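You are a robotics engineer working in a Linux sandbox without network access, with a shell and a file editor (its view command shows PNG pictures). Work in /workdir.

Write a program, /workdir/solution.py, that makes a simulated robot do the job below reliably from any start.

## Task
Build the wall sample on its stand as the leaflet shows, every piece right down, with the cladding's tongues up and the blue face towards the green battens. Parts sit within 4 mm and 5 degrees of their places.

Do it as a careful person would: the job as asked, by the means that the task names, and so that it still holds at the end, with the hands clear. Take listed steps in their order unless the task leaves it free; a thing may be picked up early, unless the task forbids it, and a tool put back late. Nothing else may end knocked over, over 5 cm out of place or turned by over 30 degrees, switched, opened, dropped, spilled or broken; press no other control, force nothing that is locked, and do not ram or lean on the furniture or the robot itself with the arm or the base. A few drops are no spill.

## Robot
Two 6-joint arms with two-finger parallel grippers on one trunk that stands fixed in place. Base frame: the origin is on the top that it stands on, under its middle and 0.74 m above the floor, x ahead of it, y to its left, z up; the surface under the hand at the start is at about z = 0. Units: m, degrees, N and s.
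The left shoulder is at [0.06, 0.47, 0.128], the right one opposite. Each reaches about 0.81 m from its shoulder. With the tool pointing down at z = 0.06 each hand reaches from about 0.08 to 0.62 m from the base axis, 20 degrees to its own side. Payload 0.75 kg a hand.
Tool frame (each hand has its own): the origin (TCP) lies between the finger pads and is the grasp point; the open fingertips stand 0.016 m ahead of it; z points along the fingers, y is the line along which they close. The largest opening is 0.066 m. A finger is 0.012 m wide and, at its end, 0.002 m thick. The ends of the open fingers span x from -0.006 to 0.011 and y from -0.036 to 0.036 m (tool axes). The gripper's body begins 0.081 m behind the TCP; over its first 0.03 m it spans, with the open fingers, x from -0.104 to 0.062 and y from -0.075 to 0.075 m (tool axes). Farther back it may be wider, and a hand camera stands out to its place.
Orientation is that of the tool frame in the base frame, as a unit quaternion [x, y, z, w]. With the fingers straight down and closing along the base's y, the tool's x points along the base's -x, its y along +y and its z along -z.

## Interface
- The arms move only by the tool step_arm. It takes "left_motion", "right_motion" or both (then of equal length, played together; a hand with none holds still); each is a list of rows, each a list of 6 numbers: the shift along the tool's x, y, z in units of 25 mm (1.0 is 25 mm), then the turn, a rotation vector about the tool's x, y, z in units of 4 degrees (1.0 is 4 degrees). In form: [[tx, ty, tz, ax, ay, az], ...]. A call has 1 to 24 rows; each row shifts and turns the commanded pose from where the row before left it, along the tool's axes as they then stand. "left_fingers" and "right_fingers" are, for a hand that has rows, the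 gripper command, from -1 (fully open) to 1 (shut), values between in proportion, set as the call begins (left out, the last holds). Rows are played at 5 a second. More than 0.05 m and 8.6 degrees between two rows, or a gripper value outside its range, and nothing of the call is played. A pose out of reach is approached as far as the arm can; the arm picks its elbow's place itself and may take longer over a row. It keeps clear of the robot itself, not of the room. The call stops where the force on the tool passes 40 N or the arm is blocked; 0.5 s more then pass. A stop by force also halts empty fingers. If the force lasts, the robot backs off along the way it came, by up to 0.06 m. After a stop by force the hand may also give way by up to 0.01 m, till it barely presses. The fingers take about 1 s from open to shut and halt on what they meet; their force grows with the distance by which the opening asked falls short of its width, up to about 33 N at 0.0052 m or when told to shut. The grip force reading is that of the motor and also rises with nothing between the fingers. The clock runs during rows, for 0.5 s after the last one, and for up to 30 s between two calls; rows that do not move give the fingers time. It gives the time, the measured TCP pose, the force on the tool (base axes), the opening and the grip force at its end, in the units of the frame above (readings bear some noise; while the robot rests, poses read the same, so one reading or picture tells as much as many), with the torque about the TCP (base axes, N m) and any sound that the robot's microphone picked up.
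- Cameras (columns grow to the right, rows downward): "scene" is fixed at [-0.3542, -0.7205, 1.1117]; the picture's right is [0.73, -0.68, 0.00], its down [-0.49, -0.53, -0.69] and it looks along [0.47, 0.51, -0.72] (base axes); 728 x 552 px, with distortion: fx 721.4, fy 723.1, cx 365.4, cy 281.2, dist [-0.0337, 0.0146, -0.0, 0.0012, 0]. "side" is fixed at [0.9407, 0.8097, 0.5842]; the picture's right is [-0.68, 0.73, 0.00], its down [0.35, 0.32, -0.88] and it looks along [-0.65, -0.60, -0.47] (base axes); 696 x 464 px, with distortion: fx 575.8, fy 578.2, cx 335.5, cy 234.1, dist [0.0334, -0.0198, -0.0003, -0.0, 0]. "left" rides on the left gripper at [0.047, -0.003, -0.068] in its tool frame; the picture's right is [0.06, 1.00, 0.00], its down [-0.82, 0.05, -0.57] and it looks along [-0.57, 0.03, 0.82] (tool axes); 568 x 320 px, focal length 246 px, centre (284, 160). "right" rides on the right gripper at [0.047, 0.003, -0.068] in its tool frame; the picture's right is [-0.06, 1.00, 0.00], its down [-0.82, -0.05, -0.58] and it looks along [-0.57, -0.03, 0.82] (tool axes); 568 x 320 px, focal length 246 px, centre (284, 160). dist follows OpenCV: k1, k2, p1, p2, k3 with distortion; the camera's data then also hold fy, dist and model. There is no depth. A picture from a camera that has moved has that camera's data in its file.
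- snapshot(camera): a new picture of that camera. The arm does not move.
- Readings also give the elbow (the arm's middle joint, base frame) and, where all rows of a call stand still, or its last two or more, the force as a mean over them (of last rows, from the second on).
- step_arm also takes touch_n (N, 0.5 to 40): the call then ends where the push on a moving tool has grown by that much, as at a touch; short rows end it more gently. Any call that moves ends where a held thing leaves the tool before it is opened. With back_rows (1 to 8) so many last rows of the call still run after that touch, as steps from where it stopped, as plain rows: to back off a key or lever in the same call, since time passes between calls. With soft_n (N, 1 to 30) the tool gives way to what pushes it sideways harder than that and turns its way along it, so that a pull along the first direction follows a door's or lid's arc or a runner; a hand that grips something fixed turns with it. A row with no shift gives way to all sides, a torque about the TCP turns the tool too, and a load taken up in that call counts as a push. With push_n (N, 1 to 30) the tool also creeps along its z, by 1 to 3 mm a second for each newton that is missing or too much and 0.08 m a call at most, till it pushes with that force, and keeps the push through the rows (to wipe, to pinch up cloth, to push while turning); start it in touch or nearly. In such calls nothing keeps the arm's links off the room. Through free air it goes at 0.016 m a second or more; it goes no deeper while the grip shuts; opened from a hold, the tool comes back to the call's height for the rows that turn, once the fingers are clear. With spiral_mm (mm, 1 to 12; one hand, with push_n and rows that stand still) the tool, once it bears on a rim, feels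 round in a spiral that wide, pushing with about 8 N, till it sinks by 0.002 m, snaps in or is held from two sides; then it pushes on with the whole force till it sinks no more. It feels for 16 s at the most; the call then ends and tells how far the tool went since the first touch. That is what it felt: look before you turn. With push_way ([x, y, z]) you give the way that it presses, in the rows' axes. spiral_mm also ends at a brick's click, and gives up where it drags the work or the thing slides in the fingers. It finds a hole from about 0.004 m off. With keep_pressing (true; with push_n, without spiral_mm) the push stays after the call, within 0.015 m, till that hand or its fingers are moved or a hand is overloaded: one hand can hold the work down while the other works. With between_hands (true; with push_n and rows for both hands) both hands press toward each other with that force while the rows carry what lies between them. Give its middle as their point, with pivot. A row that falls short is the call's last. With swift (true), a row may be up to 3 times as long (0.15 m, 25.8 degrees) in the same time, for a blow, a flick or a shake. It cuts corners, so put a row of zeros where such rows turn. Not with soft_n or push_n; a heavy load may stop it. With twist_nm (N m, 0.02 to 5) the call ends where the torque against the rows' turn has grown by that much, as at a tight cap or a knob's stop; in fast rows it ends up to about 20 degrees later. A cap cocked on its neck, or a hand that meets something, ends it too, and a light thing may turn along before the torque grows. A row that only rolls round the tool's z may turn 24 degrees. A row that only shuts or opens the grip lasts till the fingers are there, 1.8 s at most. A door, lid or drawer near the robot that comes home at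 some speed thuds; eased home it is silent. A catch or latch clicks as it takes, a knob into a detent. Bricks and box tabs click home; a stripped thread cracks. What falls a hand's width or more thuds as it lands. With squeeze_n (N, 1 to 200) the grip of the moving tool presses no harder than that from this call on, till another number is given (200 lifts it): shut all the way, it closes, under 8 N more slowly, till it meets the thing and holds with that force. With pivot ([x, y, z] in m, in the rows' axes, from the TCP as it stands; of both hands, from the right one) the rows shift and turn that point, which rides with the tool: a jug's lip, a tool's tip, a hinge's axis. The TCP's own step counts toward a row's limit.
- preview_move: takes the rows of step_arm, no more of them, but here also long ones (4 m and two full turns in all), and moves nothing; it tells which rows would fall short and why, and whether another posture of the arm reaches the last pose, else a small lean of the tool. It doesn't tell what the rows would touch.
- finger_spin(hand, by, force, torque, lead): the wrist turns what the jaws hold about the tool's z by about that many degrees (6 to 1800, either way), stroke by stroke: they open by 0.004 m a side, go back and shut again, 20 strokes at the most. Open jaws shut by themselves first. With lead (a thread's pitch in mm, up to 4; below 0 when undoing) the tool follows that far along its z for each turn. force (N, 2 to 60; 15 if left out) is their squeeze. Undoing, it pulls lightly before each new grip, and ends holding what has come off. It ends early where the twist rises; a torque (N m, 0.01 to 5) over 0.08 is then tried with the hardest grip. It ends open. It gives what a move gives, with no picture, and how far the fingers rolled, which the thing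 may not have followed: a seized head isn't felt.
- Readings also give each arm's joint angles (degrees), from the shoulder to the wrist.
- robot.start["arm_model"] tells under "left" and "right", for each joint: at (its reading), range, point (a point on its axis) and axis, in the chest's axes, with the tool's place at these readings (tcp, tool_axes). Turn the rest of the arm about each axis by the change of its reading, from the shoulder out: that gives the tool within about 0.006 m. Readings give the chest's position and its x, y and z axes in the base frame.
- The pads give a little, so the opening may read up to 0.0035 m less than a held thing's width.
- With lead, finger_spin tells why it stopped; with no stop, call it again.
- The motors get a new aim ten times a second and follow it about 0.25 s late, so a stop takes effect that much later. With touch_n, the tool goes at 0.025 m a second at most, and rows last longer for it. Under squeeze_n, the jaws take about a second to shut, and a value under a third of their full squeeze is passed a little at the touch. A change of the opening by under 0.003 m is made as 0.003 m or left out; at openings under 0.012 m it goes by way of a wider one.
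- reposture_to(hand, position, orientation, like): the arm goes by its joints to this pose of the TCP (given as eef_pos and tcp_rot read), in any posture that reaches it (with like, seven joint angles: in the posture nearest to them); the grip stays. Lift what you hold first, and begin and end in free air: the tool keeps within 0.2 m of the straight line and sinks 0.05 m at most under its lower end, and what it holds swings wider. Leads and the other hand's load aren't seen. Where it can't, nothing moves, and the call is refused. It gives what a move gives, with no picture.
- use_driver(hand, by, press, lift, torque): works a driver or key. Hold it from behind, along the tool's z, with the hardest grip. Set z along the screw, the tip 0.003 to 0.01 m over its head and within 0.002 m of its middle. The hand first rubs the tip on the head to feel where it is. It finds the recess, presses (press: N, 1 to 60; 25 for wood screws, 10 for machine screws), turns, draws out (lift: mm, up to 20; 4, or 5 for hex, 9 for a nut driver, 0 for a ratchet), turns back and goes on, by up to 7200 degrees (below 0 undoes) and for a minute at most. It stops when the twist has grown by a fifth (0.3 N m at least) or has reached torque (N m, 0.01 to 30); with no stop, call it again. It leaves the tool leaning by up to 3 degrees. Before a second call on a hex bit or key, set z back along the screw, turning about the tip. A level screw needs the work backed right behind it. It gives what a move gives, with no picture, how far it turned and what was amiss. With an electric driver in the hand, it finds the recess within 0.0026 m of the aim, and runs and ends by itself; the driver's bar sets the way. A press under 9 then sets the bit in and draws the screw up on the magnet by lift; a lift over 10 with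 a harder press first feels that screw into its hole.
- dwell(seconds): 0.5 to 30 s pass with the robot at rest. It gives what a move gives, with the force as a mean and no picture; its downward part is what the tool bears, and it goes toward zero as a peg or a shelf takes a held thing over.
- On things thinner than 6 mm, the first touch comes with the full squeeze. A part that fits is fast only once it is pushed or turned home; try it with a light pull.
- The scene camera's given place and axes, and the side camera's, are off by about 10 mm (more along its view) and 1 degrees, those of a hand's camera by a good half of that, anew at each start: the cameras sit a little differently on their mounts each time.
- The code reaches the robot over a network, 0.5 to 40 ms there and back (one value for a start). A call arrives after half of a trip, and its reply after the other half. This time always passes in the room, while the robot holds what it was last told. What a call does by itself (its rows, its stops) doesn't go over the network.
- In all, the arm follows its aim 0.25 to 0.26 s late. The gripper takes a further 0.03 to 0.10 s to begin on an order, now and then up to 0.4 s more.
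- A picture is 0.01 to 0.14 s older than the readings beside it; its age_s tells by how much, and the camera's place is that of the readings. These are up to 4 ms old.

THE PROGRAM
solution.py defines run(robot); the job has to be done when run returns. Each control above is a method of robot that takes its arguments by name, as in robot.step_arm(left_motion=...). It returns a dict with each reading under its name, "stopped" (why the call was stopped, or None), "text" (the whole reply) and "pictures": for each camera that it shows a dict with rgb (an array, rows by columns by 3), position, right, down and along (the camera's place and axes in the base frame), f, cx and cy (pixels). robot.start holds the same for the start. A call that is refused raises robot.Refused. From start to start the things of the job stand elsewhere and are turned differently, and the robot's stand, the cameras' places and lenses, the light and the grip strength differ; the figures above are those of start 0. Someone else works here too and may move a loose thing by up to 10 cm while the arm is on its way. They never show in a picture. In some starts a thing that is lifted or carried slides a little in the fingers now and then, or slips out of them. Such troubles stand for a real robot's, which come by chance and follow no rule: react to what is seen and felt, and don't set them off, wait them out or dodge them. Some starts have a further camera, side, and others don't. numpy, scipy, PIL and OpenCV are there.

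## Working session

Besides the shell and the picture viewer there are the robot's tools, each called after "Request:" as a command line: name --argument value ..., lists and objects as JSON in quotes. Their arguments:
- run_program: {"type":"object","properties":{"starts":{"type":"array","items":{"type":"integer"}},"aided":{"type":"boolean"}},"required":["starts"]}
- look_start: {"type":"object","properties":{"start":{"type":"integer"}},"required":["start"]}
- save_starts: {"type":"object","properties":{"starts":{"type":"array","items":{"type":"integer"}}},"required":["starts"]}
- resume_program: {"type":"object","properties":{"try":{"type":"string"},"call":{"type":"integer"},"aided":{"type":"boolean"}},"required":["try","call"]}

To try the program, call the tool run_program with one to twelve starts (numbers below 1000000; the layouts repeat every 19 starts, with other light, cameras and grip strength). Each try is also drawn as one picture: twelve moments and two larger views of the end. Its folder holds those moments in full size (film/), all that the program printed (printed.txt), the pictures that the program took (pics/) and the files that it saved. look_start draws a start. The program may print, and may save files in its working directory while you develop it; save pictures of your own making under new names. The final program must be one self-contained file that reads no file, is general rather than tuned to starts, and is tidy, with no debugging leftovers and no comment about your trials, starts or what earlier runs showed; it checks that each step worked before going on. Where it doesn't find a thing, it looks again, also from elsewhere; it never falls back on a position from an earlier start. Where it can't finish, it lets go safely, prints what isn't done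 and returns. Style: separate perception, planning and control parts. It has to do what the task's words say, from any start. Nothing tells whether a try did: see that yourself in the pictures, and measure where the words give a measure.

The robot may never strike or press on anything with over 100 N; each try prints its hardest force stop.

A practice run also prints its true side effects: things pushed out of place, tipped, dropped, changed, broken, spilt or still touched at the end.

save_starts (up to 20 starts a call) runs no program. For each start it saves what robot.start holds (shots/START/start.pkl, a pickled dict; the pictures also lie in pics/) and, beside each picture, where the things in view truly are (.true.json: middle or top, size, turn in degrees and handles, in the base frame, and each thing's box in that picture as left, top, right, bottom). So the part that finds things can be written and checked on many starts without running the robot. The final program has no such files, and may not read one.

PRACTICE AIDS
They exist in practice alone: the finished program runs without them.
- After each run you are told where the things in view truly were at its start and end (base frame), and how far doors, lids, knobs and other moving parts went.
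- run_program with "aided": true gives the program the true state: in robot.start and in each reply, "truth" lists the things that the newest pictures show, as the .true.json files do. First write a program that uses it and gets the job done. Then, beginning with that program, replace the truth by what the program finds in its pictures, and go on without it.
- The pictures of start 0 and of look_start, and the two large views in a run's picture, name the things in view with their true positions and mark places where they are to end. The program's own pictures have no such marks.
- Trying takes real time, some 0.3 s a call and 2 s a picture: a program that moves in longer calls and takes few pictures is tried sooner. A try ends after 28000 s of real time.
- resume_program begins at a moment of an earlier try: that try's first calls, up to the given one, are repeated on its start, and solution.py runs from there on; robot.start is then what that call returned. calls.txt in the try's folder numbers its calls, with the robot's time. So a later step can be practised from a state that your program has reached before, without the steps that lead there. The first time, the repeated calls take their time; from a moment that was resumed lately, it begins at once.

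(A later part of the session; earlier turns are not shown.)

```bash
cd /workdir; cat src/50_plan.py src/55_route.py
```

```text
# ======================================================================================
# Planning
# ======================================================================================

@dataclass
class Place:
    """Where a part goes, and the stops on its way there, in the stand's axes and in millimetres.

    From the height `guided` down the stand holds it, so it can be let go there if the hand has no room lower.
    """
    kind: Kind
    stops: list
    guided: float = 0

    def pose(self):
        return shift(np.multiply(self.stops[-1], MM))

    def error(self, pose):
        """How far the part's middle is shifted and turned from this place."""
        middle = shift(self.kind.middle)
        return vector_of(inverse(self.pose() @ middle) @ pose @ middle)

    def ways(self):
        """(cost, stops in metres) for the whole way and for those that end early."""
        x, y, z = self.stops[-1]
        early = [(8 + (height - z) / 8, [*self.stops[:-1], (x, y, height)]) for height in range(z + 10, self.guided + 1, 12)]
        return [(cost, np.multiply(stops, MM)) for cost, stops in [(0, self.stops), *early]]


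# In the order of the leaflet's steps.
WALL = [Place(PLASTER, [(-82.4, 0, 62), (-82.4, 0, 39), (-82.4, 0, 12)], 22),
        Place(STRAND, [(-38, 0, 100), (-64, 0, 72), (-64.5, 0, 39), (-64.5, 0, 12)], 22),
        *[Place(CLADDING, [(74.2, 0, 182), (74.2, 0, 163), (74.2, 0, z)], 120) for z in (34, 74, 114)],
        *[Place(BATTEN, [(26, y, 84), (47.5, y, 39), (47.5, y, 12)], 22) for y in (-44.7, 44.7)],
        Place(FIBRE, [(0, 0, 100), (20, 0, 70), (20, 0, 39), (20, 0, 12)], 22),
        Place(INSULATION, [(-24, 0, 203), (-24, 0, 189), (-24, 0, 70), (-24, 0, 64)]),
        *[Place(STUD, [(-24, y * side, z) for y, z in ((60, 203), (60, 189), (60, 92), (53.5, 87), (53.5, 64))]) for side in (-1, 1)],
        Place(PLATE, [(-24, 0, 235), (-24, 0, 217), (-24, 0, 184)])]

TILTS = np.array([0] + [tilt * side for tilt in (7, 14, 21, 30, 45, 60, 75, 90) for side in (-1, 1)]) * DEG
CLOSING = {X: turn(Z, np.pi / 2) @ UPSIDE_DOWN, Y: UPSIDE_DOWN, Z: turn(X, np.pi / 2)}
SQUARE = np.zeros((1, 2))
SKEWS = np.concatenate([np.array([(15, 0), (27, 0), (38, 0), (0, 8), (0, 13), (0, 21), (0, 30)]) * side for side in (-DEG, DEG)])
APPROACH = np.array([0, 0.015, 0.035, 0.06])
REGRASP_COST = 5.0


@dataclass
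class Grasps:
    """Ways to hold a thing: tool poses in its axes, the widths between the pads, and how poor each hold is."""
    tools: np.ndarray
    widths: np.ndarray
    costs: np.ndarray

    def __getitem__(self, which):
        return Grasps(self.tools[which], self.widths[which], self.costs[which])


@cache
def grasps_of(kind):
    rows = []
    for order, (axis, width, points) in enumerate(kind.grips):
        tilts = np.arange(0, 360, 15) * DEG if axis == Z else TILTS
        for rank, point in enumerate(points):
            tools = (shift(np.multiply(point, MM)) @ CLOSING[axis] @ turn(Y, tilts)[:, None] @ [UPRIGHT, HALF_TURN]).reshape(-1, 4, 4)
            free = hand_boxes((width + 4) * MM).at(tools).gap(kind.boxes) > 0.0015
            rows += [(tool, width * MM, 0.3 * order + 0.8 * rank / len(points)) for tool in tools[free]]
    return Grasps(*map(np.array, zip(*rows)))


def pick_opening(width, skew=SQUARE[0]):
    return np.minimum(width + 0.016 + 0.027 * norm(skew), FULL_OPENING)


def release_opening(width):
    return min(width + 0.007, FULL_OPENING)


def backed_off(tools, distances):
    """Tool poses (..., distances, 4, 4) moved as nearly upward as the plane of the pads allows."""
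    closing = tools[..., :3, 1]
    up = [0, 0, 1] - closing * closing[..., 2:]
    return shift((up / np.maximum(norm(up)[..., None], 0.1))[..., None, :] * np.c_[distances]) @ tools[..., None, :, :]


def skewed(tools, skew):
    """Tool poses swivelled and rolled out of square with the thing, which the shutting pads then turn."""
    level = shift(tools[..., :3, 3] - [0, 0, 0.008]) @ turn(Z, np.arctan2(tools[..., 1, 1], tools[..., 0, 1]))
    return level @ turn(Z, skew[0]) @ turn(Y, skew[1]) @ inverse(level) @ tools


def posture_costs(arm, ways, spare=DEG):
    """How awkward each way (..., steps, 4, 4) of the tool is for the arm; infinite where it is out of reach."""
    q = arm.solve(ways)
    slack = arm.slack(q).min(-1)
    lean = np.arccos(np.clip(-ways[..., 0, 2, 2], -1, 1))
    cost = 2 * np.exp(-np.maximum(slack, 0) / (5 * DEG)) + (lean / (45 * DEG)) ** 2
    for trouble in arm.troubles:
        cost += 4 * np.exp(-np.square(norm((q - trouble)[..., :5]).min(-1) / (18 * DEG)))
    smooth = np.abs(np.diff(q, axis=-2)).max((-1, -2)) < 35 * DEG
    return np.where((slack > spare) & smooth & (np.abs(ways[..., 0, 2, 1]) < 0.55) & (lean < 100 * DEG), cost, np.inf)


def way_costs(arm, ways, openings, obstacles, least=0.001, spare=DEG):
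    """posture_costs for ways (n, steps, 4, 4), raised for tight spots and infinite where the hand would touch."""
    costs = posture_costs(arm, ways, spare)
    for opening in np.unique(openings[np.isfinite(costs)]):
        which = np.isfinite(costs) & (openings == opening)
        gaps = clearance(arm, arm.solve(ways[which]).reshape(-1, 6), hand_boxes(opening), obstacles)
        gaps = gaps.reshape(which.sum(), -1).min(1)
        costs[which] += np.where(gaps > least, 6 / (1 + np.exp(gaps / 0.002)) + 2 * np.exp(-gaps / 0.008), np.inf)
    return costs


def hold_costs(kind, poses, grasps):
    """Rises with the torque that the thing's weight has about the closing axis."""
    tools = poses @ grasps.tools
    lever = np.cross(kind.centre(poses) - tools[..., :3, 3], tools[..., :3, 1])[..., 2]
    return (lever * kind.volume / 7e-6) ** 2


@dataclass
class Move:
    """One hand's part of a transfer: how it takes the body and, unless that goes to the wall, where it sets it down."""
    cost: float
    arm: ArmModel
    body: Body
    twin: np.ndarray
    grasp: np.ndarray
    width: float
    skew: np.ndarray
    spot: np.ndarray = None

    def tool(self):
        return skewed(self.body.pose() @ self.twin @ self.grasp, self.skew)

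    def opening(self):
        return pick_opening(self.width, self.skew)


class Planner:
    """Finds which hand takes a part and how, by way of the table where one hold cannot do both ends."""

    def __init__(self, scene):
        self.scene = scene

    def next_move(self, place, bodies):
        """The first move of the best plan that brings one of these bodies to the place, or None."""
        grasps = grasps_of(place.kind)
        ends = self.ends(place, bodies)
        for skews, least in ((SQUARE, 0.001), (SQUARE, -0.005), (SKEWS, 0.001)):
            picks = [pick for body in bodies for arm in ends for pick in self.picks(arm, body, grasps, skews, least)]
            moves = [replace(pick, cost=pick.cost + ends[pick.arm][index]) for pick, index in picks]
            best = min(moves, key=lambda move: move.cost, default=None)
            if picks and best.cost > 2 * REGRASP_COST:
                moves += [move for body in bodies for move in self.regrasps([p for p, _ in picks if p.body is body], ends)]
                best = min(moves, key=lambda move: move.cost)
            if picks and np.isfinite(best.cost):
                return best
        return None

    def way_in(self, move, place):
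        """The stops on the best way to the place for the body as the hand really holds it, or None."""
        held = Grasps(inverse(move.body.on_carrier())[None], np.array([move.width]), 0)
        costs = self.insertions(move.arm, place, held, [move.body], -0.001, -0.5 * DEG)[:, 0]
        return place.ways()[costs.argmin()][1] if np.isfinite(costs.min()) else None

    def spot_for(self, move, place):
        """Where to set down the body as the hand really holds it, or None."""
        held = replace(move, cost=0, grasp=inverse(move.body.on_carrier()))
        if move.spot is not None:
            way = backed_off(move.spot @ held.grasp, APPROACH)[None]
            free = move.body.kind.boxes.at(move.spot).gap(self.scene.things(move.body)) > 0.01
            if free and np.isfinite(posture_costs(move.arm, way, -0.5 * DEG)):
                return move.spot
        return next((regrasp.spot for regrasp in self.regrasps([held], self.ends(place, [move.body]))), None)

    def push(self, body, pose):
        """The arm and the tool pose with which shut fingers best press the body down to this pose, or None."""
        high_end = np.sign(body.pose()[2, Y]) * (abs(body.pose()[2, Y]) > DEG) * 0.4 * body.kind.boxes.halves[-1, Y]
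        yaw, lean, roll = np.mgrid[0:360:30, 0:31:10, 0:360:30].reshape(3, -1) * DEG
        tools = pose @ shift([0, high_end, body.kind.height]) @ turn(Z, yaw) @ turn(Y, lean) @ turn(Z, roll) @ UPSIDE_DOWN @ raised(-0.016)
        ways = raised(np.linspace(0, body.pose()[2, 3] - pose[2, 3] + 0.025, 5)) @ tools[:, None]
        options = [(cost, arm, tool) for arm in self.scene.arms.values()
                   for cost, tool in zip(way_costs(arm, ways, np.zeros(len(ways)), self.scene.things(body)), tools)]
        cost, arm, tool = min(options, key=lambda option: option[0])
        return (arm, tool) if np.isfinite(cost) else None

    def ends(self, place, bodies):
        return {arm: self.insertions(arm, place, grasps_of(place.kind), bodies).min(0) for arm in self.scene.arms.values()}

    def insertions(self, arm, place, grasps, bodies, least=0.001, spare=DEG):
        """The cost of each way to the place (rows) with each grasp (columns)."""
        stand, obstacles = self.scene.all_of(STAND)[0].pose(), self.scene.things(*bodies)
        openings, rows = np.array([release_opening(width) for width in grasps.widths]), []
        for cost, stops in place.ways():
            legs = [stand @ shift(np.linspace(a, b, int(norm(b - a) / 0.02) + 2)) for a, b in zip(stops, stops[1:])]
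            tools = np.concatenate(legs)[::-1] @ grasps.tools[:, None]
            costs = cost + way_costs(arm, tools, openings, obstacles, least, spare)
            costs[~np.isfinite(posture_costs(arm, backed_off(tools[:, 0], APPROACH[:3]), spare))] = np.inf
            rows.append(costs + np.minimum(posture_costs(arm, backed_off(tools[:, -1], [0, 0.04, 0.08])), 3))
        return np.array(rows) + grasps.costs + hold_costs(place.kind, stand @ place.pose(), grasps)

    def picks(self, arm, body, grasps, skews, least):
        """(move, index of its grasp) for each way in which the arm can take the body from where it lies."""
        others = self.scene.things(body)
        for twin in body.kind.twins:
            pose = body.pose() @ twin
            for skew in skews:
                ways = backed_off(skewed(pose @ grasps.tools, skew), APPROACH)
                obstacles = Boxes.join([others, body.boxes()]) if skew.any() else others
                costs = way_costs(arm, ways, pick_opening(grasps.widths, skew), obstacles, least)
                costs += hold_costs(body.kind, pose, grasps) + norm(skew) / (12 * DEG)
                for index in np.flatnonzero(np.isfinite(costs)):
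                    held = body.kind.boxes.at(ways[index, 0] @ inverse(grasps.tools[index]))
                    if not skew.any() or held.gap(Boxes.join([others, arm.foot()])) > 0.003:
                        yield Move(costs[index], arm, body, twin, grasps.tools[index], grasps.widths[index], skew), index

    def spots(self, body, count):
        """Random poses in which the body could rest in a free part of the table, and how crowded each one is."""
        kind, rng = body.kind, self.scene.rng
        rests = [rest @ twin for rest in kind.rests for twin in kind.twins if kind not in SHEETS or rest is kind.rests[0]]
        places = np.c_[rng.uniform(0.1, 0.56, count), rng.uniform(-0.55, 0.55, count), np.zeros(count)]
        poses = shift(places) @ turn(Z, rng.uniform(0, 2 * np.pi, count)) @ np.array(rests)[rng.integers(len(rests), size=count)]
        room = kind.boxes.at(poses).gap(Boxes.join([self.scene.things(body), *[a.foot() for a in self.scene.arms.values()]]))
        inland = np.array([cv2.pointPolygonTest(self.scene.table, place[:2], True) for place in places])
        free = (room > 0.018) & (inland > 0.09)
        return poses[free], 4 * np.exp(-room[free] / 0.025)

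    def regrasps(self, picks, ends):
        """Moves to the table from where one more move reaches the wall; failing that, ones that stand the body up."""
        if not picks:
            return
        body, obstacles = picks[0].body, self.scene.things(picks[0].body)
        kind, grasps = body.kind, grasps_of(body.kind)
        spots, crowding = self.spots(body, 2500)
        picks = sorted(picks, key=lambda pick: pick.cost)
        picks = picks[:20] + picks[20::1 + len(picks) // 40]
        finals = [(arm, twin, index) for arm, costs in ends.items() for index in np.argsort(costs)[:16]
                  if np.isfinite(costs[index]) for twin in kind.twins]

        def costs_at(arm, poses, grasp, width, checked):
            ways = backed_off(poses @ grasp, APPROACH if checked else APPROACH[[0, -1]])
            reach = way_costs(arm, ways, np.full(len(ways), pick_opening(width)), obstacles, 0.003) if checked else posture_costs(arm, ways)
            return reach + hold_costs(kind, poses, Grasps(grasp, width, 0))

        for checked in (False, True):
            down = np.array([pick.cost + costs_at(pick.arm, spots, pick.grasp, pick.width, checked) for pick in picks])
            onward = np.min([ends[arm][i] + costs_at(arm, spots @ twin, grasps.tools[i], grasps.widths[i], checked)
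                             for arm, twin, i in finals] + [np.full(len(spots), np.inf)], 0)
            stepping_stone = 40 + 10 * (np.abs(spots[:, 2, 2]) < 0.5) + 40 * norm(spots[:, :2, 3] - [0.35, 0])
            total = down.min(0) + np.minimum(onward, stepping_stone) + crowding + REGRASP_COST * (2 if kind in SHEETS else 1)
            best = np.argsort(total)[:60]
            spots, crowding = spots[best], crowding[best]
        if len(best) and np.isfinite(total[best[0]]):
            yield replace(picks[down[:, best[0]].argmin()], cost=total[best[0]], spot=spots[0])


# ---- Routes --------------------------------------------------------------------------

HAND_POINTS = np.array([[0, 0, 0.016], [-0.1, 0, -0.1], [0, 0.075, -0.08], [0, -0.075, -0.08]])


def clearance(arm, q, carried, obstacles, enough=0.06):
    """Least distance of the arm in postures q (n, 6), with the boxes that its tool carries, from anything."""
    frames = arm.frames(q)
    placed = carried.at(frames[-1])
    least = np.minimum.reduce([placed.bottom(), placed.gap(Boxes.join([obstacles, arm.foot(), arm.foot()[[-1]].grown(0.012)]), enough),
                               arm.links(q).gap(obstacles, enough)])
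    outer = carried[carried.poses[:, 2, 3] > -0.15]
    folded = np.minimum(outer.at(inverse(frames[1]) @ frames[-1]).gap(UPPER_ARM, 0.03) - 0.012,
                        outer.at(inverse(frames[3]) @ frames[-1]).gap(LOWER_ARM, 0.03) - 0.004)
    return np.where(folded < 0, np.minimum(least, folded), least)


def travel(arm, a, b):
    """How far the hand's farthest-moving point goes between postures."""
    return norm(transform(arm.pose(a), HAND_POINTS) - transform(arm.pose(b), HAND_POINTS)).max(-1)


def rise(arm, tool, carried, obstacles, wanted):
    """How far the tool has to back off for the wanted clearance, or for the most that is within reach."""
    distances = np.arange(0, 0.2, 0.005)
    q = arm.solve(backed_off(tool, distances))
    gaps = np.minimum(clearance(arm, q, carried, obstacles), wanted)
    slack, jump = arm.slack(q), np.abs(np.diff(q, axis=0, prepend=q[:1])).max(1)
    passable = (slack > min(slack[0], DEG) - 0.1 * DEG) & (gaps > min(gaps[0], 0.003) - 0.004) & (jump < 12 * DEG)
    return distances[np.argmax(np.where(np.logical_and.accumulate(passable), gaps + 1e-3 * distances * (gaps < wanted), -1))]


def postures_between(arm, start, goal, rng, count=16):
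    """Random postures along the way, most of them raised."""
    vias = start + np.clip(rng.uniform(-0.4, 1.4, (count, 1)), 0, 1) * (goal - start)
    change = rng.normal([0, -18, 0, 0, 0, 0], [9, 16, 14, 8, 6, 8], (count, 6)) * DEG * rng.uniform(0.15, 1.3, (count, 1))
    change[:, 4] -= change[:, 1] + change[:, 2]
    return np.clip(vias + change, *arm.range)


def postures_near(arm, q, rng, count=40):
    """Random postures that lead out of a tight spot, mostly upward and within the plane of the pads."""
    size = rng.uniform(0.3, 1.5, (count, 1))
    motions = rng.normal(0, spread([90, 15, 20], [10, 18, 6]) * size)
    near = arm.solve(raised(size[:, 0] * rng.uniform(0, 0.14, count)) @ arm.pose(q) @ [pose_of(motion) for motion in motions])
    return near[(arm.slack(near) > 0) & (np.abs(near - q).max(1) < 70 * DEG)][:count // 4]


def route(arm, start, goal, carried, obstacles, rng, floor=0.0):
    """Postures that lead from start to goal in straight joint moves, as high and wide of things as can be.

    The clearance that is asked for tapers to what the two ends themselves have.
    """
    ends = np.array([start, goal])
    end_gap = clearance(arm, ends, carried, obstacles)
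    end_height = carried.at(arm.pose(ends)).bottom()
    for margin, height, taper, rounds in ((0.04, 0.2, 0.2, 3), (0.028, 0, 0.1, 10), (0.018, 0, 0.05, 25), (0.01, 0, 0.02, 50)):
        def free(q):
            away = travel(arm, q[:, None], ends)
            high = carried.at(arm.pose(q)).bottom() >= np.minimum(max(height, floor), (end_height + 2 * taper * away).min(1)) - 0.004
            return high & (arm.slack(q) >= min(arm.slack(ends).min(), 0) - DEG) & (clearance(arm, q, carried, obstacles, margin) >= np.minimum(margin, (end_gap + taper * away).min(1)) - 0.002)

        def is_open(a, b):
            line = np.linspace(a, b, int(sweep(a, b) / margin * 1.5) + 4)
            return free(line[2::5]).all() and free(line).all()

        def targets():
            q = np.concatenate([postures_between(arm, start, goal, rng), *[postures_near(arm, end, rng) for end in ends]])
            return rng.permutation(q[free(q)])[:10]

        if is_open(start, goal):
            return ends[1:]
        path = join_trees(ends, targets, free, is_open, margin, rounds, rng)
        if path is not None:
            for _ in range(4):
                path = shortened(path[::-1], is_open)
            return path[1:]
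    return None


def sweep(a, b):
    """A bound on how far the arm or its load moves between postures."""
    return norm((b - a) * [0.6, 0.6, 0.5, 0.35, 0.35, 0.15])


def join_trees(ends, targets, free, is_open, spacing, rounds, rng):
    """Grows a tree of free postures from each end, towards random targets and each other, until they meet."""
    trees = [[[end]] for end in ends]  # each node is kept as the way that leads to it
    for _ in range(rounds):
        aims = targets()
        for tree, other in (trees, trees[::-1]):
            nodes, goals = np.array([way[-1] for way in tree]), np.r_[aims, [way[-1] for way in other[-3:]]]
            parents = sweep(nodes[:, None], goals).argmin(0)
            reach = np.minimum(1, 10 * spacing / (sweep(nodes[parents], goals) + 1e-9))[:, None]
            lines = nodes[parents] + np.linspace(0.1, 1, 10)[:, None, None] * reach * (goals - nodes[parents])
            steps = np.logical_and.accumulate(free(lines.reshape(-1, 6)).reshape(10, -1)).sum(0)
            tree += [tree[parent] + [lines[count - 1 - (count < 10), i]] for i, (parent, count) in enumerate(zip(parents, steps)) if count > 1]
        apart = sweep(np.array([way[-1] for way in trees[0]])[:, None], np.array([way[-1] for way in trees[1]]))
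        for pair in rng.permutation(np.argsort(apart, axis=None)[:40])[:6]:
            out, back = (tree[i] for tree, i in zip(trees, np.unravel_index(pair, apart.shape)))
            if is_open(out[-1], back[-1]):
                return np.array(out + back[::-1])
    return None


def shortened(path, is_open):
    """The path with its corners cut wherever that is free."""
    path = np.concatenate([np.linspace(a, b, int(sweep(a, b) / 0.12) + 2)[:-1] for a, b in zip(path, path[1:])] + [path[-1:]])
    corners = [0]
    while corners[-1] < len(path) - 1:
        here = corners[-1]
        corners.append(next(i for i in range(len(path) - 1, here, -1) if i == here + 1 or is_open(path[here], path[i])))
    return path[corners]
```

```bash
cd /workdir; cat src/60_control.py src/65_skills.py
```

```text
# ======================================================================================
# Control
# ======================================================================================

FINGERTIPS = np.array([[x, 0, z] for x in (-0.02, 0.02) for z in (-0.02, 0.016)])
STRIDE, JAM = 0.011, 0.005  # the longest step near things, and the lag that tells that it met one


class Setback(Exception):
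    """A step did not work, and has to be planned afresh."""


class Drive:
    """Moves one arm so that its joints read what is asked, in spite of their friction.

    Each joint trails its command by a play that opposes its last motion, which is allowed for.
    The command also carries a bias, which is learnt from where the joints come to rest.
    """

    PLAY = np.array([0.3, 0.07, 0.5, 0.14, 0.13, 0.28]) * DEG
    PLAY_BY_REACH = np.array([0, 1.25, 0, 0, 0, 0]) * DEG
    ROW_UNITS = np.r_[[0.025] * 3, [4 * DEG] * 3]

    def __init__(self, robot, arm):
        self.robot, self.arm = robot, arm
        self.aim, self.lag = read_pose(robot.start, arm.hand), np.zeros(6)

    def step(self, rows, **options):
        hand = self.arm.hand
        reply = self.robot.step_arm(**{f"{hand}_motion": rows}, **options)
        self.arm.read(reply)
        if reply["stopped"] or "out of reach" in reply["text"]:
            self.aim, self.lag = read_pose(reply, hand), np.zeros(6)
            raise Setback(f"the {hand} arm stopped: {reply['stopped'] or 'out of reach'}")

    def follow(self, path, pace=0.03, touching=False):
        """Goes through the postures of path, easing in and out; pace is the hand's way in one row."""
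        start = self.arm.q
        path = np.array([start, *path])
        legs = np.maximum(travel(self.arm, path[:-1], path[1:]), np.abs(np.diff(path, axis=0)).max(1) * 0.3)
        along = np.r_[0, np.cumsum(legs + 1e-6)]
        speeds = np.ones(int(along[-1] / pace) + 3)
        speeds[[0, -1]], speeds[-2] = 0.4, 0.7
        postures = np.stack([np.interp(np.cumsum(speeds) / speeds.sum() * along[-1], along, joint) for joint in path.T], 1)
        rows = []
        for before, posture in zip([start, *postures], postures):
            self.lag = np.clip(self.lag + (posture - before) / (0.06 * DEG), -1, 1)
            reach = norm(link_frames(np.zeros(3), posture)[4][:2, 3])
            command = posture + (self.PLAY + self.PLAY_BY_REACH * reach) * self.lag
            rows += self.rows_to(link_frames(self.arm.shoulder, command)[-1])
        rows.append([0.0] * 6)
        for first in range(0, len(rows), 24):
            self.step(rows[first:first + 24])
        if not touching:
            bias = min(0.5 + along[-1] / 0.2, 1) * (path[-1] - self.arm.q)
            self.aim = link_frames(self.arm.shoulder, command - bias)[-1]

    def rows_to(self, aim):
        motion = vector_of(inverse(self.aim) @ aim)
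        count = int(max(norm(motion[:3]) / 0.048, norm(motion[3:]) / (8.3 * DEG))) + 1
        part = pose_of(np.r_[0, 0, 0, motion[3:] / count])[:3, :3]
        self.aim = aim
        return [(np.r_[motion[:3] @ np.linalg.matrix_power(part, i), motion[3:]] / count / self.ROW_UNITS).tolist()
                for i in range(count)]

    def glide(self, tool, pace=0.015, touching=False):
        """Moves the tool along a straight line."""
        start = self.arm.pose()
        motion = vector_of(inverse(start) @ tool)
        shares = np.linspace(0, 1, int(norm(motion[:3]) / 0.015) + 2)[1:]
        path = self.arm.solve(start @ [pose_of(motion * share) for share in shares])
        if self.arm.slack(path).min() < min(self.arm.slack(self.arm.q), 0) - 1.5 * DEG:
            raise Setback(f"the {self.arm.hand} arm does not reach")
        self.follow(path, pace, touching)

    def miss(self, tool, points):
        """How far points that ride with the tool are from where this pose would have them."""
        return transform(self.arm.pose(), points) - transform(tool, points)

    def settle(self, tool, points, tolerance):
        """Corrects until points that ride with the tool are this near their places, as seen from above."""
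        for _ in range(4):
            if norm(self.miss(tool, points) * [1, 1, 0.3]).max() < tolerance:
                break
            self.glide(tool)

    def descend(self, tool):
        """Goes to this pose stride by stride; tells whether it got there without meeting anything."""
        start = self.arm.pose()
        motion = vector_of(inverse(start) @ tool)
        for share in np.linspace(0, 1, int(norm(motion[:3]) / STRIDE) + 2)[1:]:
            self.glide(start @ pose_of(motion * share), touching=True)
            if self.miss(start @ pose_of(motion * share), FINGERTIPS)[:, Z].mean() > JAM:
                return False
        return True

    def press(self, tool, firmness):
        """Lowers the tool past this pose until it is held back by firmness (a distance), then eases off."""
        for extra in (0.001, 0.004, 0.007):
            goal = raised(-firmness - extra) @ tool
            self.glide(goal, touching=True)
            if self.arm.pose()[2, 3] - goal[2, 3] > firmness:
                break
        self.lag[:] = 0
        self.follow([self.arm.q], touching=True)

    def fingers(self, opening):
        command = float(np.clip(1 - 2 * opening / FULL_OPENING, -1, 1))
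        self.step([[0.0] * 6], **{f"{self.arm.hand}_fingers": command})


# ---- Skills --------------------------------------------------------------------------

SHUT_HAND = hand_boxes(0)


class Skills:
    """Moves under the eyes of the hand cameras; each raises Setback where it does not work."""

    def __init__(self, robot):
        self.robot, self.scene = robot, Scene(robot.start)
        self.arms = list(self.scene.arms.values())
        self.drives = {arm: Drive(robot, arm) for arm in self.arms}

    def picture(self, arm):
        return View(self.robot.snapshot(camera=arm.hand)["pictures"][arm.hand], arm, self.scene.other(arm))

    # Getting about

    def go(self, arm, goal, floor=0.0):
        scene = self.scene
        path = route(arm, arm.q, goal, scene.carried(arm), scene.obstacles(arm), scene.rng, floor)
        if path is None:
            raise Setback(f"there is no free route for the {arm.hand} arm")
        for posture in path:
            room = clearance(arm, np.array([arm.q, posture]), scene.carried(arm), scene.obstacles(arm)).min()
            self.drives[arm].follow([posture], 0.035 if room > 0.035 else 0.025)

    def park(self, arm):
        goal = mirrored(arm.hand, PARKED)
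        if np.abs(arm.q - goal).max() > 3 * DEG:
            self.go(arm, goal, SURVEY_HEIGHT if self.scene.missing else 0)

    def back_off(self, arm):
        """Lifts the hand, with what it holds, clear of what is around it."""
        scene = self.scene
        around = Boxes.join([scene.obstacles(arm), *[body.boxes().grown(0.02) for body in scene.lost]])
        distance = rise(arm, arm.pose(), scene.carried(arm) if scene.on(arm) else SHUT_HAND, around, 0.03)
        start = arm.pose()
        for part in [0.012, distance] if distance > 0.02 else [distance] if distance else []:
            self.drives[arm].glide(backed_off(start, [part])[0], touching=part < distance)

    def tour(self, stops):
        """Pictures from these (arm, posture) stops, high over the table."""
        views = []
        for arm, posture in stops:
            try:
                self.park(self.scene.other(arm))
                self.go(arm, posture, SURVEY_HEIGHT)
                views.append(self.picture(arm))
            except Setback as reason:
                print(f"Leaving out one view: {reason}.")
        return views

    # Taking and setting down

    def take(self, move):
        arm, body, drive = move.arm, move.body, self.drives[move.arm]
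        self.park(self.scene.other(arm))
        drive.fingers(move.opening())
        planned = move.tool()
        hover = rise(arm, planned, SHUT_HAND, body.boxes(), 0.03)
        self.go(arm, arm.solve(backed_off(planned, [hover])[0]))
        body.loosen(LEANING / 2)
        view = self.picture(arm)
        self.scene.check_table(view)
        if body in self.scene.bodies:
            self.scene.reconsider(view, body)

        def aim(distance):
            change = vector_of(inverse(planned) @ move.tool())
            if body not in self.scene.bodies or norm(change[:3]) > 0.012 or norm(change[3:]) > 10 * DEG:
                raise Setback("it is not where it was")
            return backed_off(move.tool(), [distance])[0]

        near = max(hover - 0.024, 0)
        drive.settle(aim(near), FINGERTIPS, 0.002)
        self.confirm(arm, body)
        drive.settle(aim(near), FINGERTIPS, 0.0012)
        if not drive.descend(aim(0)):
            raise Setback("the fingers met something")
        self.confirm(arm, body)
        drive.settle(aim(0), FINGERTIPS, 0.0015)
        self.grip(move)
        self.back_off(arm)
        self.watch(body, arm)

    def confirm(self, arm, body):
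        body.loosen(2 * CREEP)
        self.scene.check(self.picture(arm), [body])

    def grip(self, move):
        """Shuts the fingers; the pads square the body, which keeps its place within their plane."""
        arm, body = move.arm, move.body
        self.drives[arm].fingers(0)
        if not -0.006 < arm.opening - move.width < 0.002:
            self.drives[arm].fingers(move.opening())
            self.scene.lose(body)
            raise Setback("the fingers did not close on it")
        slid = vector_of(inverse(arm.pose()) @ move.tool()) * [1, 0, 1, 0, 1, 0]
        body.put(arm.pose() @ pose_of(slid) @ inverse(move.grasp), GRIPPED + norm(move.skew) * SLIP, arm, arm.pose())
        arm.load_changed()

    def watch(self, body, *arms):
        """Takes new pictures of a held body and of the stand."""
        stands = self.scene.all_of(STAND)
        if body.carrier.opening < 0.005:
            raise Setback("it slipped out of the fingers")
        body.loosen(WOBBLE)
        for stand in stands:
            stand.loosen(CREEP)
        for arm in arms:
            view = self.picture(arm)
            self.scene.check(view, stands)
            self.scene.observe(view, [body], may_move=True)
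            if stands != self.scene.all_of(STAND):
                raise Setback("the stand is not where it was")

    def let_go(self, body, opening, carrier=None):
        arm = body.carrier
        self.drives[arm].fingers(opening)
        body.put(body.pose(), LEANING / 2, carrier)
        arm.load_changed()

    def set_down(self, move, spot):
        arm, body, drive = move.arm, move.body, self.drives[move.arm]

        def aim(height):
            return raised(height) @ spot @ inverse(body.on_carrier())

        self.park(self.scene.other(arm))
        self.go(arm, arm.solve(aim(0.03)))
        self.watch(body, arm)
        drive.settle(aim(0.007), body.kind.boxes.at(body.on_carrier()).corners()[0], 0.0015)
        drive.press(aim(0), 0.002)
        self.let_go(body, pick_opening(move.width))
        body.put(body.kind.levelled(body.pose())[0], FLAT)
        self.back_off(arm)
        self.scene.check_table(self.picture(arm))

    def leave(self, body):
        """Lowers a held body onto whatever is below it, and lets go."""
        arm = body.carrier
        with suppress(Setback):
            self.drives[arm].descend(raised(-body.boxes().bottom()) @ arm.pose())
        self.let_go(body, pick_opening(arm.opening))
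        self.back_off(arm)

    # Fitting parts

    def post_observer(self, arm, body, poses):
        """Brings the other hand to where it sees the body pass through these poses."""
        scene, observer = self.scene, self.scene.other(arm)
        self.drives[observer].fingers(FULL_OPENING)
        tools = poses @ inverse(body.on_carrier())
        postures = [arm.q, *arm.solve(np.r_[tools, raised([0.04]) @ tools[-1]])]
        swept = Boxes.join([arm.foot(), body.kind.boxes.at(poses[0]), *[arm.boxes(q) for q in postures]])
        for posture in viewpoints(scene, self.picture(observer), body, poses[-2], swept)[:4]:
            try:
                return self.go(observer, posture)
            except Setback as reason:
                print(f"Trying another viewpoint: {reason}.")

    def insert(self, move, stops, right_down):
        """Leads the held body through the stops (in the stand's axes) and lets go of it at the last."""
        arm, body, drive = move.arm, move.body, self.drives[move.arm]
        stand, observer = self.scene.all_of(STAND)[0], self.scene.other(arm)

        def aim(stop):
            return stand.pose() @ shift(stop) @ inverse(body.on_carrier())

        def underside():
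            return transform(body.on_carrier(), body.kind.boxes.corners()[0, ::2])

        def line_up(stop):
            for _ in range(4):
                drive.settle(aim(stop), underside(), 0.0008)
                self.watch(body, arm, observer)
                if norm(drive.miss(aim(stop), underside()) * [1, 1, 0.3]).max() < 0.0011:
                    break

        def advance(a, b):
            """The way is fixed at its start: to follow the stand with a part that is in it would drag it along."""
            way = [aim(stop) for stop in np.linspace(a, b, int(np.ceil(norm(b - a) / STRIDE)) + 1)[1:]]
            held = body.on_carrier()
            for count, tool in enumerate(way):
                drive.glide(tool, touching=True)
                if count < 2:
                    self.watch(body, observer)
                if drive.miss(tool @ held @ inverse(body.on_carrier()), underside())[:, Z].max() > JAM:
                    return False
            return True

        self.go(arm, arm.solve(aim(stops[0])))
        self.post_observer(arm, body, stand.pose() @ shift(stops))
        self.watch(body, arm, observer)
        drive.glide(aim(stops[0]))
        for a, b in zip(stops[1:], stops[2:]):
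            aside = np.zeros(3)
            for attempt in range(6):
                line_up(a + aside)
                if advance(a + aside, b):
                    break
                self.watch(body, arm, observer)
                roll = (inverse(stand.pose()) @ body.pose())[Z, Y]
                aside = self.scene.rng.normal(0, 0.0007 * (attempt > 0), 3) * [1, 0.5, 0] - [0, np.clip(roll / 20, -0.0008, 0.0008), 0]
                drive.glide(raised(stand.pose()[2, 3] + a[Z] - body.boxes().bottom()) @ arm.pose(), touching=True)
                if attempt == 2:
                    self.post_observer(arm, body, stand.pose() @ shift(stops))
            else:
                raise Setback("it does not go in")
        if right_down:
            drive.press(raised(aim(stops[-1])[2, 3] - arm.pose()[2, 3]) @ arm.pose(), 0.003)
        self.watch(body, observer)
        self.let_go(body, release_opening(move.width), stand)
        self.back_off(arm)

    def push_down(self, arm, tool, height):
        """Presses with shut fingers from this height above the tool pose down to it."""
        drive = self.drives[arm]
        self.park(self.scene.other(arm))
        drive.fingers(0)
        self.go(arm, arm.solve(raised(height + 0.02) @ tool))
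        drive.settle(raised(height + 0.006) @ tool, FINGERTIPS, 0.0015)
        drive.descend(tool)
        drive.press(arm.pose(), 0.005)
        self.back_off(arm)
```

```bash
cd /workdir; cat src/70_job.py; cat dev/x_trace.py; cat tmp/ed.py
```

```text
# ======================================================================================
# The job
# ======================================================================================

class Unfinished(Exception):
    """The job cannot go on."""


class Job:
    ATTEMPTS = 9

    def __init__(self, robot):
        self.skills = Skills(robot)
        self.scene, self.arms = self.skills.scene, self.skills.arms
        self.planner = Planner(self.scene)
        self.built = []
        self.unfound = 0

    def build(self):
        self.survey()
        for place in WALL:
            self.install(place)

    # Finding things

    def whole_table(self, scatter):
        """Stops for a tour over the whole table, scattered by this angle around the usual ones."""
        return [(arm, np.clip(q + self.scene.rng.uniform(-1, 1, 6) * [1, 0, 0, 1, 0, 3] * scatter, *arm.range))
                for arm in self.arms for q in mirrored(arm.hand, SURVEY)]

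    def survey(self):
        for arm in self.arms:
            with suppress(Setback):
                self.skills.drives[arm].follow([arm.q - [0, 14 * DEG, 0, 0, 0, 0]])
        for scatter in (0, 8 * DEG, 12 * DEG):
            views = self.skills.tour(self.whole_table(scatter))
            if STAND in self.scene.missing:
                self.scene.calibrate(views)
            if STAND not in self.scene.missing:
                self.scene.search(views)
            if not self.scene.missing:
                break
        if STAND in self.scene.missing:
            raise Unfinished("the stand was not found")
        self.unfound = len(self.scene.missing)

    def loose(self, kind):
        """The loose bodies of a kind, after a search for whatever has gone missing."""
        scene = self.scene

        def at_hand():
            return [body for body in scene.all_of(kind) if body.carrier is None and STAND not in scene.missing]

        views = []
        for scatter in (None, 0, 10 * DEG):
            if at_hand() and len(scene.missing) <= self.unfound:
                break
            if scatter is not None:
                views += self.skills.tour(self.whole_table(scatter))
            elif scene.lost:
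                spots = [body.pose()[:3, 3] for body in scene.lost]
                views += self.skills.tour(survey_near([self.skills.picture(arm) for arm in self.arms], spots, scene.things(), 7))
            for view in views:
                scene.check_table(view)
            if views:
                scene.search(views)
        self.unfound = len(scene.missing)
        if not at_hand():
            raise Unfinished(f"the {'stand' if STAND in scene.missing else kind.name} was not found")
        return at_hand()

    # Building

    def install(self, place):
        for arm in self.arms:
            arm.troubles.clear()
        for _ in range(self.ATTEMPTS):
            bodies = self.loose(place.kind)
            move = self.planner.next_move(place, bodies)
            if move is None:
                self.scene.lose(bodies[0])
                continue
            try:
                self.transfer(move, place)
            except Setback as reason:
                print(f"Trying the {place.kind.name} again: {reason}.")
                move.arm.troubles.append(move.arm.q)
                self.recover(move, place)
            if move.body.carrier is not None and self.seat(move.body, place):
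                self.built.append(move.body)
                return
        raise Unfinished(f"the {place.kind.name} could not be fitted")

    def transfer(self, move, place):
        """Takes the body into the wall or, where this hold does not allow that, to a better spot on the table."""
        self.skills.take(move)
        stops = self.planner.way_in(move, place) if move.spot is None else None
        if stops is None:
            self.put_by(move, place)
        else:
            self.skills.insert(move, stops, np.allclose(stops[-1], place.pose()[:3, 3]))

    def put_by(self, move, place):
        spot = self.planner.spot_for(move, place)
        if spot is None:
            raise Setback("there is no room to set it down")
        self.skills.set_down(move, spot)

    def recover(self, move, place):
        """Frees the hand after a setback."""
        arm, body = move.arm, move.body
        if body in self.scene.on(None):
            self.scene.lose(body)
        for _ in range(4):
            try:
                if body.carrier is arm and arm.opening < 0.005:
                    self.skills.let_go(body, move.width, self.scene.all_of(STAND)[0])
                self.skills.back_off(arm)
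                if body.carrier is arm:
                    self.put_by(replace(move, spot=None), place)
                return
            except Setback as reason:
                print(f"Freeing the {arm.hand} hand again: {reason}.")
        if body.carrier is arm:
            raise Unfinished(f"the {place.kind.name} could not be set down")

    def seat(self, body, place):
        """Checks that a body that was let go sits in its place, and presses it down where it stands proud."""
        stand = body.carrier
        for pushes_left in (2, 1, 0):
            if norm(body.on_carrier()[:2, 3] - place.pose()[:2, 3]) > 0.012:
                break
            merit = self.scene.find_released([self.skills.picture(arm) for arm in self.arms], body, stand.pose() @ place.pose())
            error = place.error(body.on_carrier())
            if merit < 0.1:
                break
            if norm(error[:2]) < 0.003 and error[Z] < (0.0022 if pushes_left == 2 else 0.0033) and norm(error[3:]) < 3 * DEG:
                return True
            push = self.planner.push(body, stand.pose() @ place.pose())
            if not pushes_left or push is None or norm(error[:2]) > 0.005:
                body.put(body.pose(), LEANING)
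                return False
            with suppress(Setback):
                self.skills.push_down(*push, max(error[Z], 0))
        self.scene.lose(body)
        return False

    def stand_clear(self):
        for arm in self.arms:
            with suppress(Setback):
                for body in self.scene.on(arm):
                    self.skills.leave(body)
                self.skills.park(arm)


def run(robot):
    job = Job(robot)
    try:
        job.build()
        print("The wall sample is built.")
    except Unfinished as reason:
        print(f"Not done, as {reason}. Still to be fitted: {', '.join(place.kind.name for place in WALL[len(job.built):])}.")
    job.stand_clear()
# ---- development tracing (not part of the program) ----
def _instrument():
    import pickle,time,os,functools,traceback
    np.set_printoptions(suppress=True,precision=1,linewidth=220)
    os.makedirs('st',exist_ok=True);F=open('trace.txt','w',buffering=1);S=dict(n=0,pic=0,t0=time.time(),truth={},reply={},depth=0,scene=None)
    NAME={STAND:'sample stand',PLASTER:'plasterboard piece',STRAND:'strand board piece',FIBRE:'fibre board piece',BATTEN:'treated batten',STUD:'tenoned stud',INSULATION:'insulation block',PLATE:'top plate',CLADDING:'cladding board'}
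    U=spread(1,1)
    import sys,types
    M=sys.modules['sol']=types.ModuleType('sol')
    for c in (Scene,Belief,ArmModel,Body,Kind,Boxes): c.__module__='sol';setattr(M,c.__name__,c)
    def log(*a): F.write(f"{S['n']:4d} {time.time()-S['t0']:4.0f} "+' '*S['depth']+' '.join(map(str,a))+'\n')
    class Abort(Exception): pass
    class Robot:
        def __init__(s,r): s.r=r;s.start=r.start;s.Refused=r.Refused
        def __getattr__(s,name):
            def call(**k):
                if S['n']>int(os.environ.get('MAXCALLS',1400)) or S.get('again',0)>9: raise Abort()
                r=getattr(s.r,name)(**k);S['n']+=1
                if name=='snapshot': S['truth']=r.get('truth',[]);S['picture']=r['pictures'][k['camera']]
                else:
                    S['reply']=r
                    if r['stopped']: log('STOPPED',r['stopped'],[(r[h+'_eef_pos'],r[h+'_gripper_width'],r[h+'_force']) for h in HANDS if h+'_motion' in k],r['text'][-200:] if 'left the tool' in r['stopped'] else '')
                return r
            return call
    def true_of(body):
        T=[t for t in S['truth'] if t['name']==NAME.get(body.kind)];st=[t for t in S['truth'] if t['name']=='sample stand'];sb=S['scene'].all_of(STAND)
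        if st and sb: S['C']=sb[0].pose()@inverse(shift([*st[0]['centre'][:2],0])@turn(Z,st[0]['yaw']*DEG))
        if not T or 'C' not in S or body.kind is STAND: return ''
        p=inverse(S['C'])@body.pose();c=transform(p,np.array([[0,0,body.kind.height/2]]))[0];t=min(T,key=lambda t:norm(c-t['centre']))
        e=(c-t['centre'])/MM
        if sb: e=e@(inverse(S['C'])@sb[0].pose())[:3,:3]
        return f"err{e} yaw{(np.arctan2(p[1,0],p[0,0])/DEG-t['yaw']+90)%180-90:.1f} tilt {np.arccos(abs(p[2,2]).clip(0,1))/DEG:.1f}/{t['tilt']}"
    def wrap(cls,name,before=None,after=None):
        f=getattr(cls,name)
        @functools.wraps(f)
        def g(*a,**k):
            if before: log(name,before(*a,**k))
            S['depth']+=bool(before)
            try: r=f(*a,**k)
            except Exception as e: log(name,'raised',repr(e));raise
            finally: S['depth']-=bool(before)
            if after:
                t=after(r,*a,**k)
                if t: log(name,'->',t)
            return r
        setattr(cls,name,g)
    def mv(m): return 'None' if m is None else f"{m.body.kind.name} {m.arm.hand} w{m.width/MM:.0f} lean{np.arccos(-m.tool()[2,2])/DEG:.0f} cost{m.cost:.0f} at{m.tool()[:3,3]/MM} grasp{m.grasp[:3,3]/MM} {'' if m.spot is None else 'spot'+str(m.spot[:3,3]/MM)}"
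    def followed(r,d,path,pace=0,touching=False):
        a=d.arm;e=vector_of(inverse(a.pose(path[-1]))@a.pose());e=(a.pose()[:3,3]-a.pose(path[-1])[:3,3])/MM
        return f"{a.hand[0]}{'T' if touching else ' '} n{len(path)} e{e} dq{((a.q-path[-1])/DEG*10).round().astype(int)} F{np.round(S['reply'][a.hand+'_force']).astype(int)}"+(f" q{(a.q/DEG).round().astype(int)}" if pace>.02 else '')
    wrap(Drive,'follow',None,followed)
    fo=Drive.follow;CT=open('ctl.pkl','wb',buffering=0)
    def follow(d,path,pace=0.03,touching=False):
        q0,l0=d.arm.q,d.lag.copy();fo(d,path,pace,touching)
        pickle.dump((S['n'],d.arm.hand,q0,path[-1],d.arm.q,l0,d.lag.copy(),touching,d.arm.opening,S['reply'][d.arm.hand+'_force'],S['reply'][d.arm.hand+'_wrist_torque']),CT)
    Drive.follow=follow
    wrap(Drive,'fingers',None,lambda r,d,o:f'{o/MM:.1f} reads {d.arm.opening/MM:.1f} force {S["reply"][d.arm.hand+"_grip_force"]}')
    wrap(Drive,'press',lambda *a:'')
    wrap(Drive,'descend',None,lambda r,*a:'' if r else 'JAM')
    def pictured(v,k,arm):
        S['scene']=k.scene;p=dict(S['picture']);p['rgb']=cv2.imencode('.png',p['rgb'])[1]
        pickle.dump(dict(scene=k.scene,hand=arm.hand,picture=p,truth=S['truth']),open(f"st/{S['n']:04d}.pkl",'wb'))
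    wrap(Skills,'picture',None,pictured)
    ob=Scene.observe;tr=Scene.track
    def track(s,view,body,extra=None):
        f=tr(s,view,body,extra);S.setdefault('fits',{}).setdefault(body,[]).append(f);return f
    def observe(s,view,bodies,may_move=False):
        S['fits']={};P={b:inverse(view.arm.pose(view.q)@view.arm.camera_mount())@b.pose() for b in bodies};r=ob(s,view,bodies,may_move)
        if may_move or len(s.missing)<3 and S['depth']>1:
            for b in r:
                d=vector_of(inverse(P[b])@inverse(view.camera)@b.pose())/U
                log(f" see {view.arm.hand[0]} {b.kind.name[:6]:6} n{S['fits'][b][0].count} q",'/'.join(f'{f.quality:.2f}' for f in S['fits'][b]),'d',d,true_of(b))
        return r
    Scene.observe=observe;Scene.track=track
    wrap(Scene,'search',lambda s,v:len(v),lambda r,s,v:f'missing {[k.name for k in s.missing]}')
    wrap(Scene,'lose',lambda s,b:b.kind.name)
    wrap(Scene,'likeliest',None,lambda r,s,v,k,p,m,*a:None if np.allclose(r,p) or not a else f'SWITCH {k.name} {vector_of(inverse(p)@r)/U}')
    wrap(Scene,'find_released',lambda *a:'',lambda r,s,v,b,p:f'merit {r:.2f} off {vector_of(inverse(p)@b.pose())/U} {true_of(b)}')
    wrap(Planner,'next_move',None,lambda r,*a:mv(r))
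    for n in ('take','set_down','insert','push_down','back_off','post_observer','let_go','tour'): wrap(Skills,n,lambda *a:'')
    wrap(Skills,'grip',None,lambda r,k,m:f"slid {vector_of(m.body.on_carrier()@m.grasp)/U}")
    wrap(Job,'seat',lambda j,b,p:b.kind.name,lambda r,*a:str(r))
    wrap(Job,'recover',lambda *a:'')
    global run,print
    plain,show=run,print
    def print(*a): log('PRINT',*a);show(S['n'],*a);S['again']=S.get('again',0)+('again' in str(a[0]))
    def run(robot):
        try: plain(Robot(robot))
        except Abort: print('WATCHDOG')
        except Exception: print(traceback.format_exc()[-900:])
        show(f"calls {S['n']} real {time.time()-S['t0']:.0f} cpu {time.process_time():.0f} t {S['reply']['t']} rss {__import__('resource').getrusage(0).ru_maxrss//1000}")


_instrument()
def sub(f,a,b,n=1):
    s=open(f).read();assert s.count(a)>=1,(f,a);open(f,'w').write(s.replace(a,b) if n==0 else s.replace(a,b,n))
def between(f,a,b,new):
    s=open(f).read();i=s.index(a);j=s.index(b,i) if b else len(s);open(f,'w').write(s[:i]+new+s[j:])
G,T,B,E,F,S,P,R,V,C,K,J=['/workdir/src/'+x+'.py' for x in ('10_geometry','20_things','30_belief','35_edges','40_search','45_scene','50_plan','55_route','57_view','60_control','65_skills','70_job')]
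```

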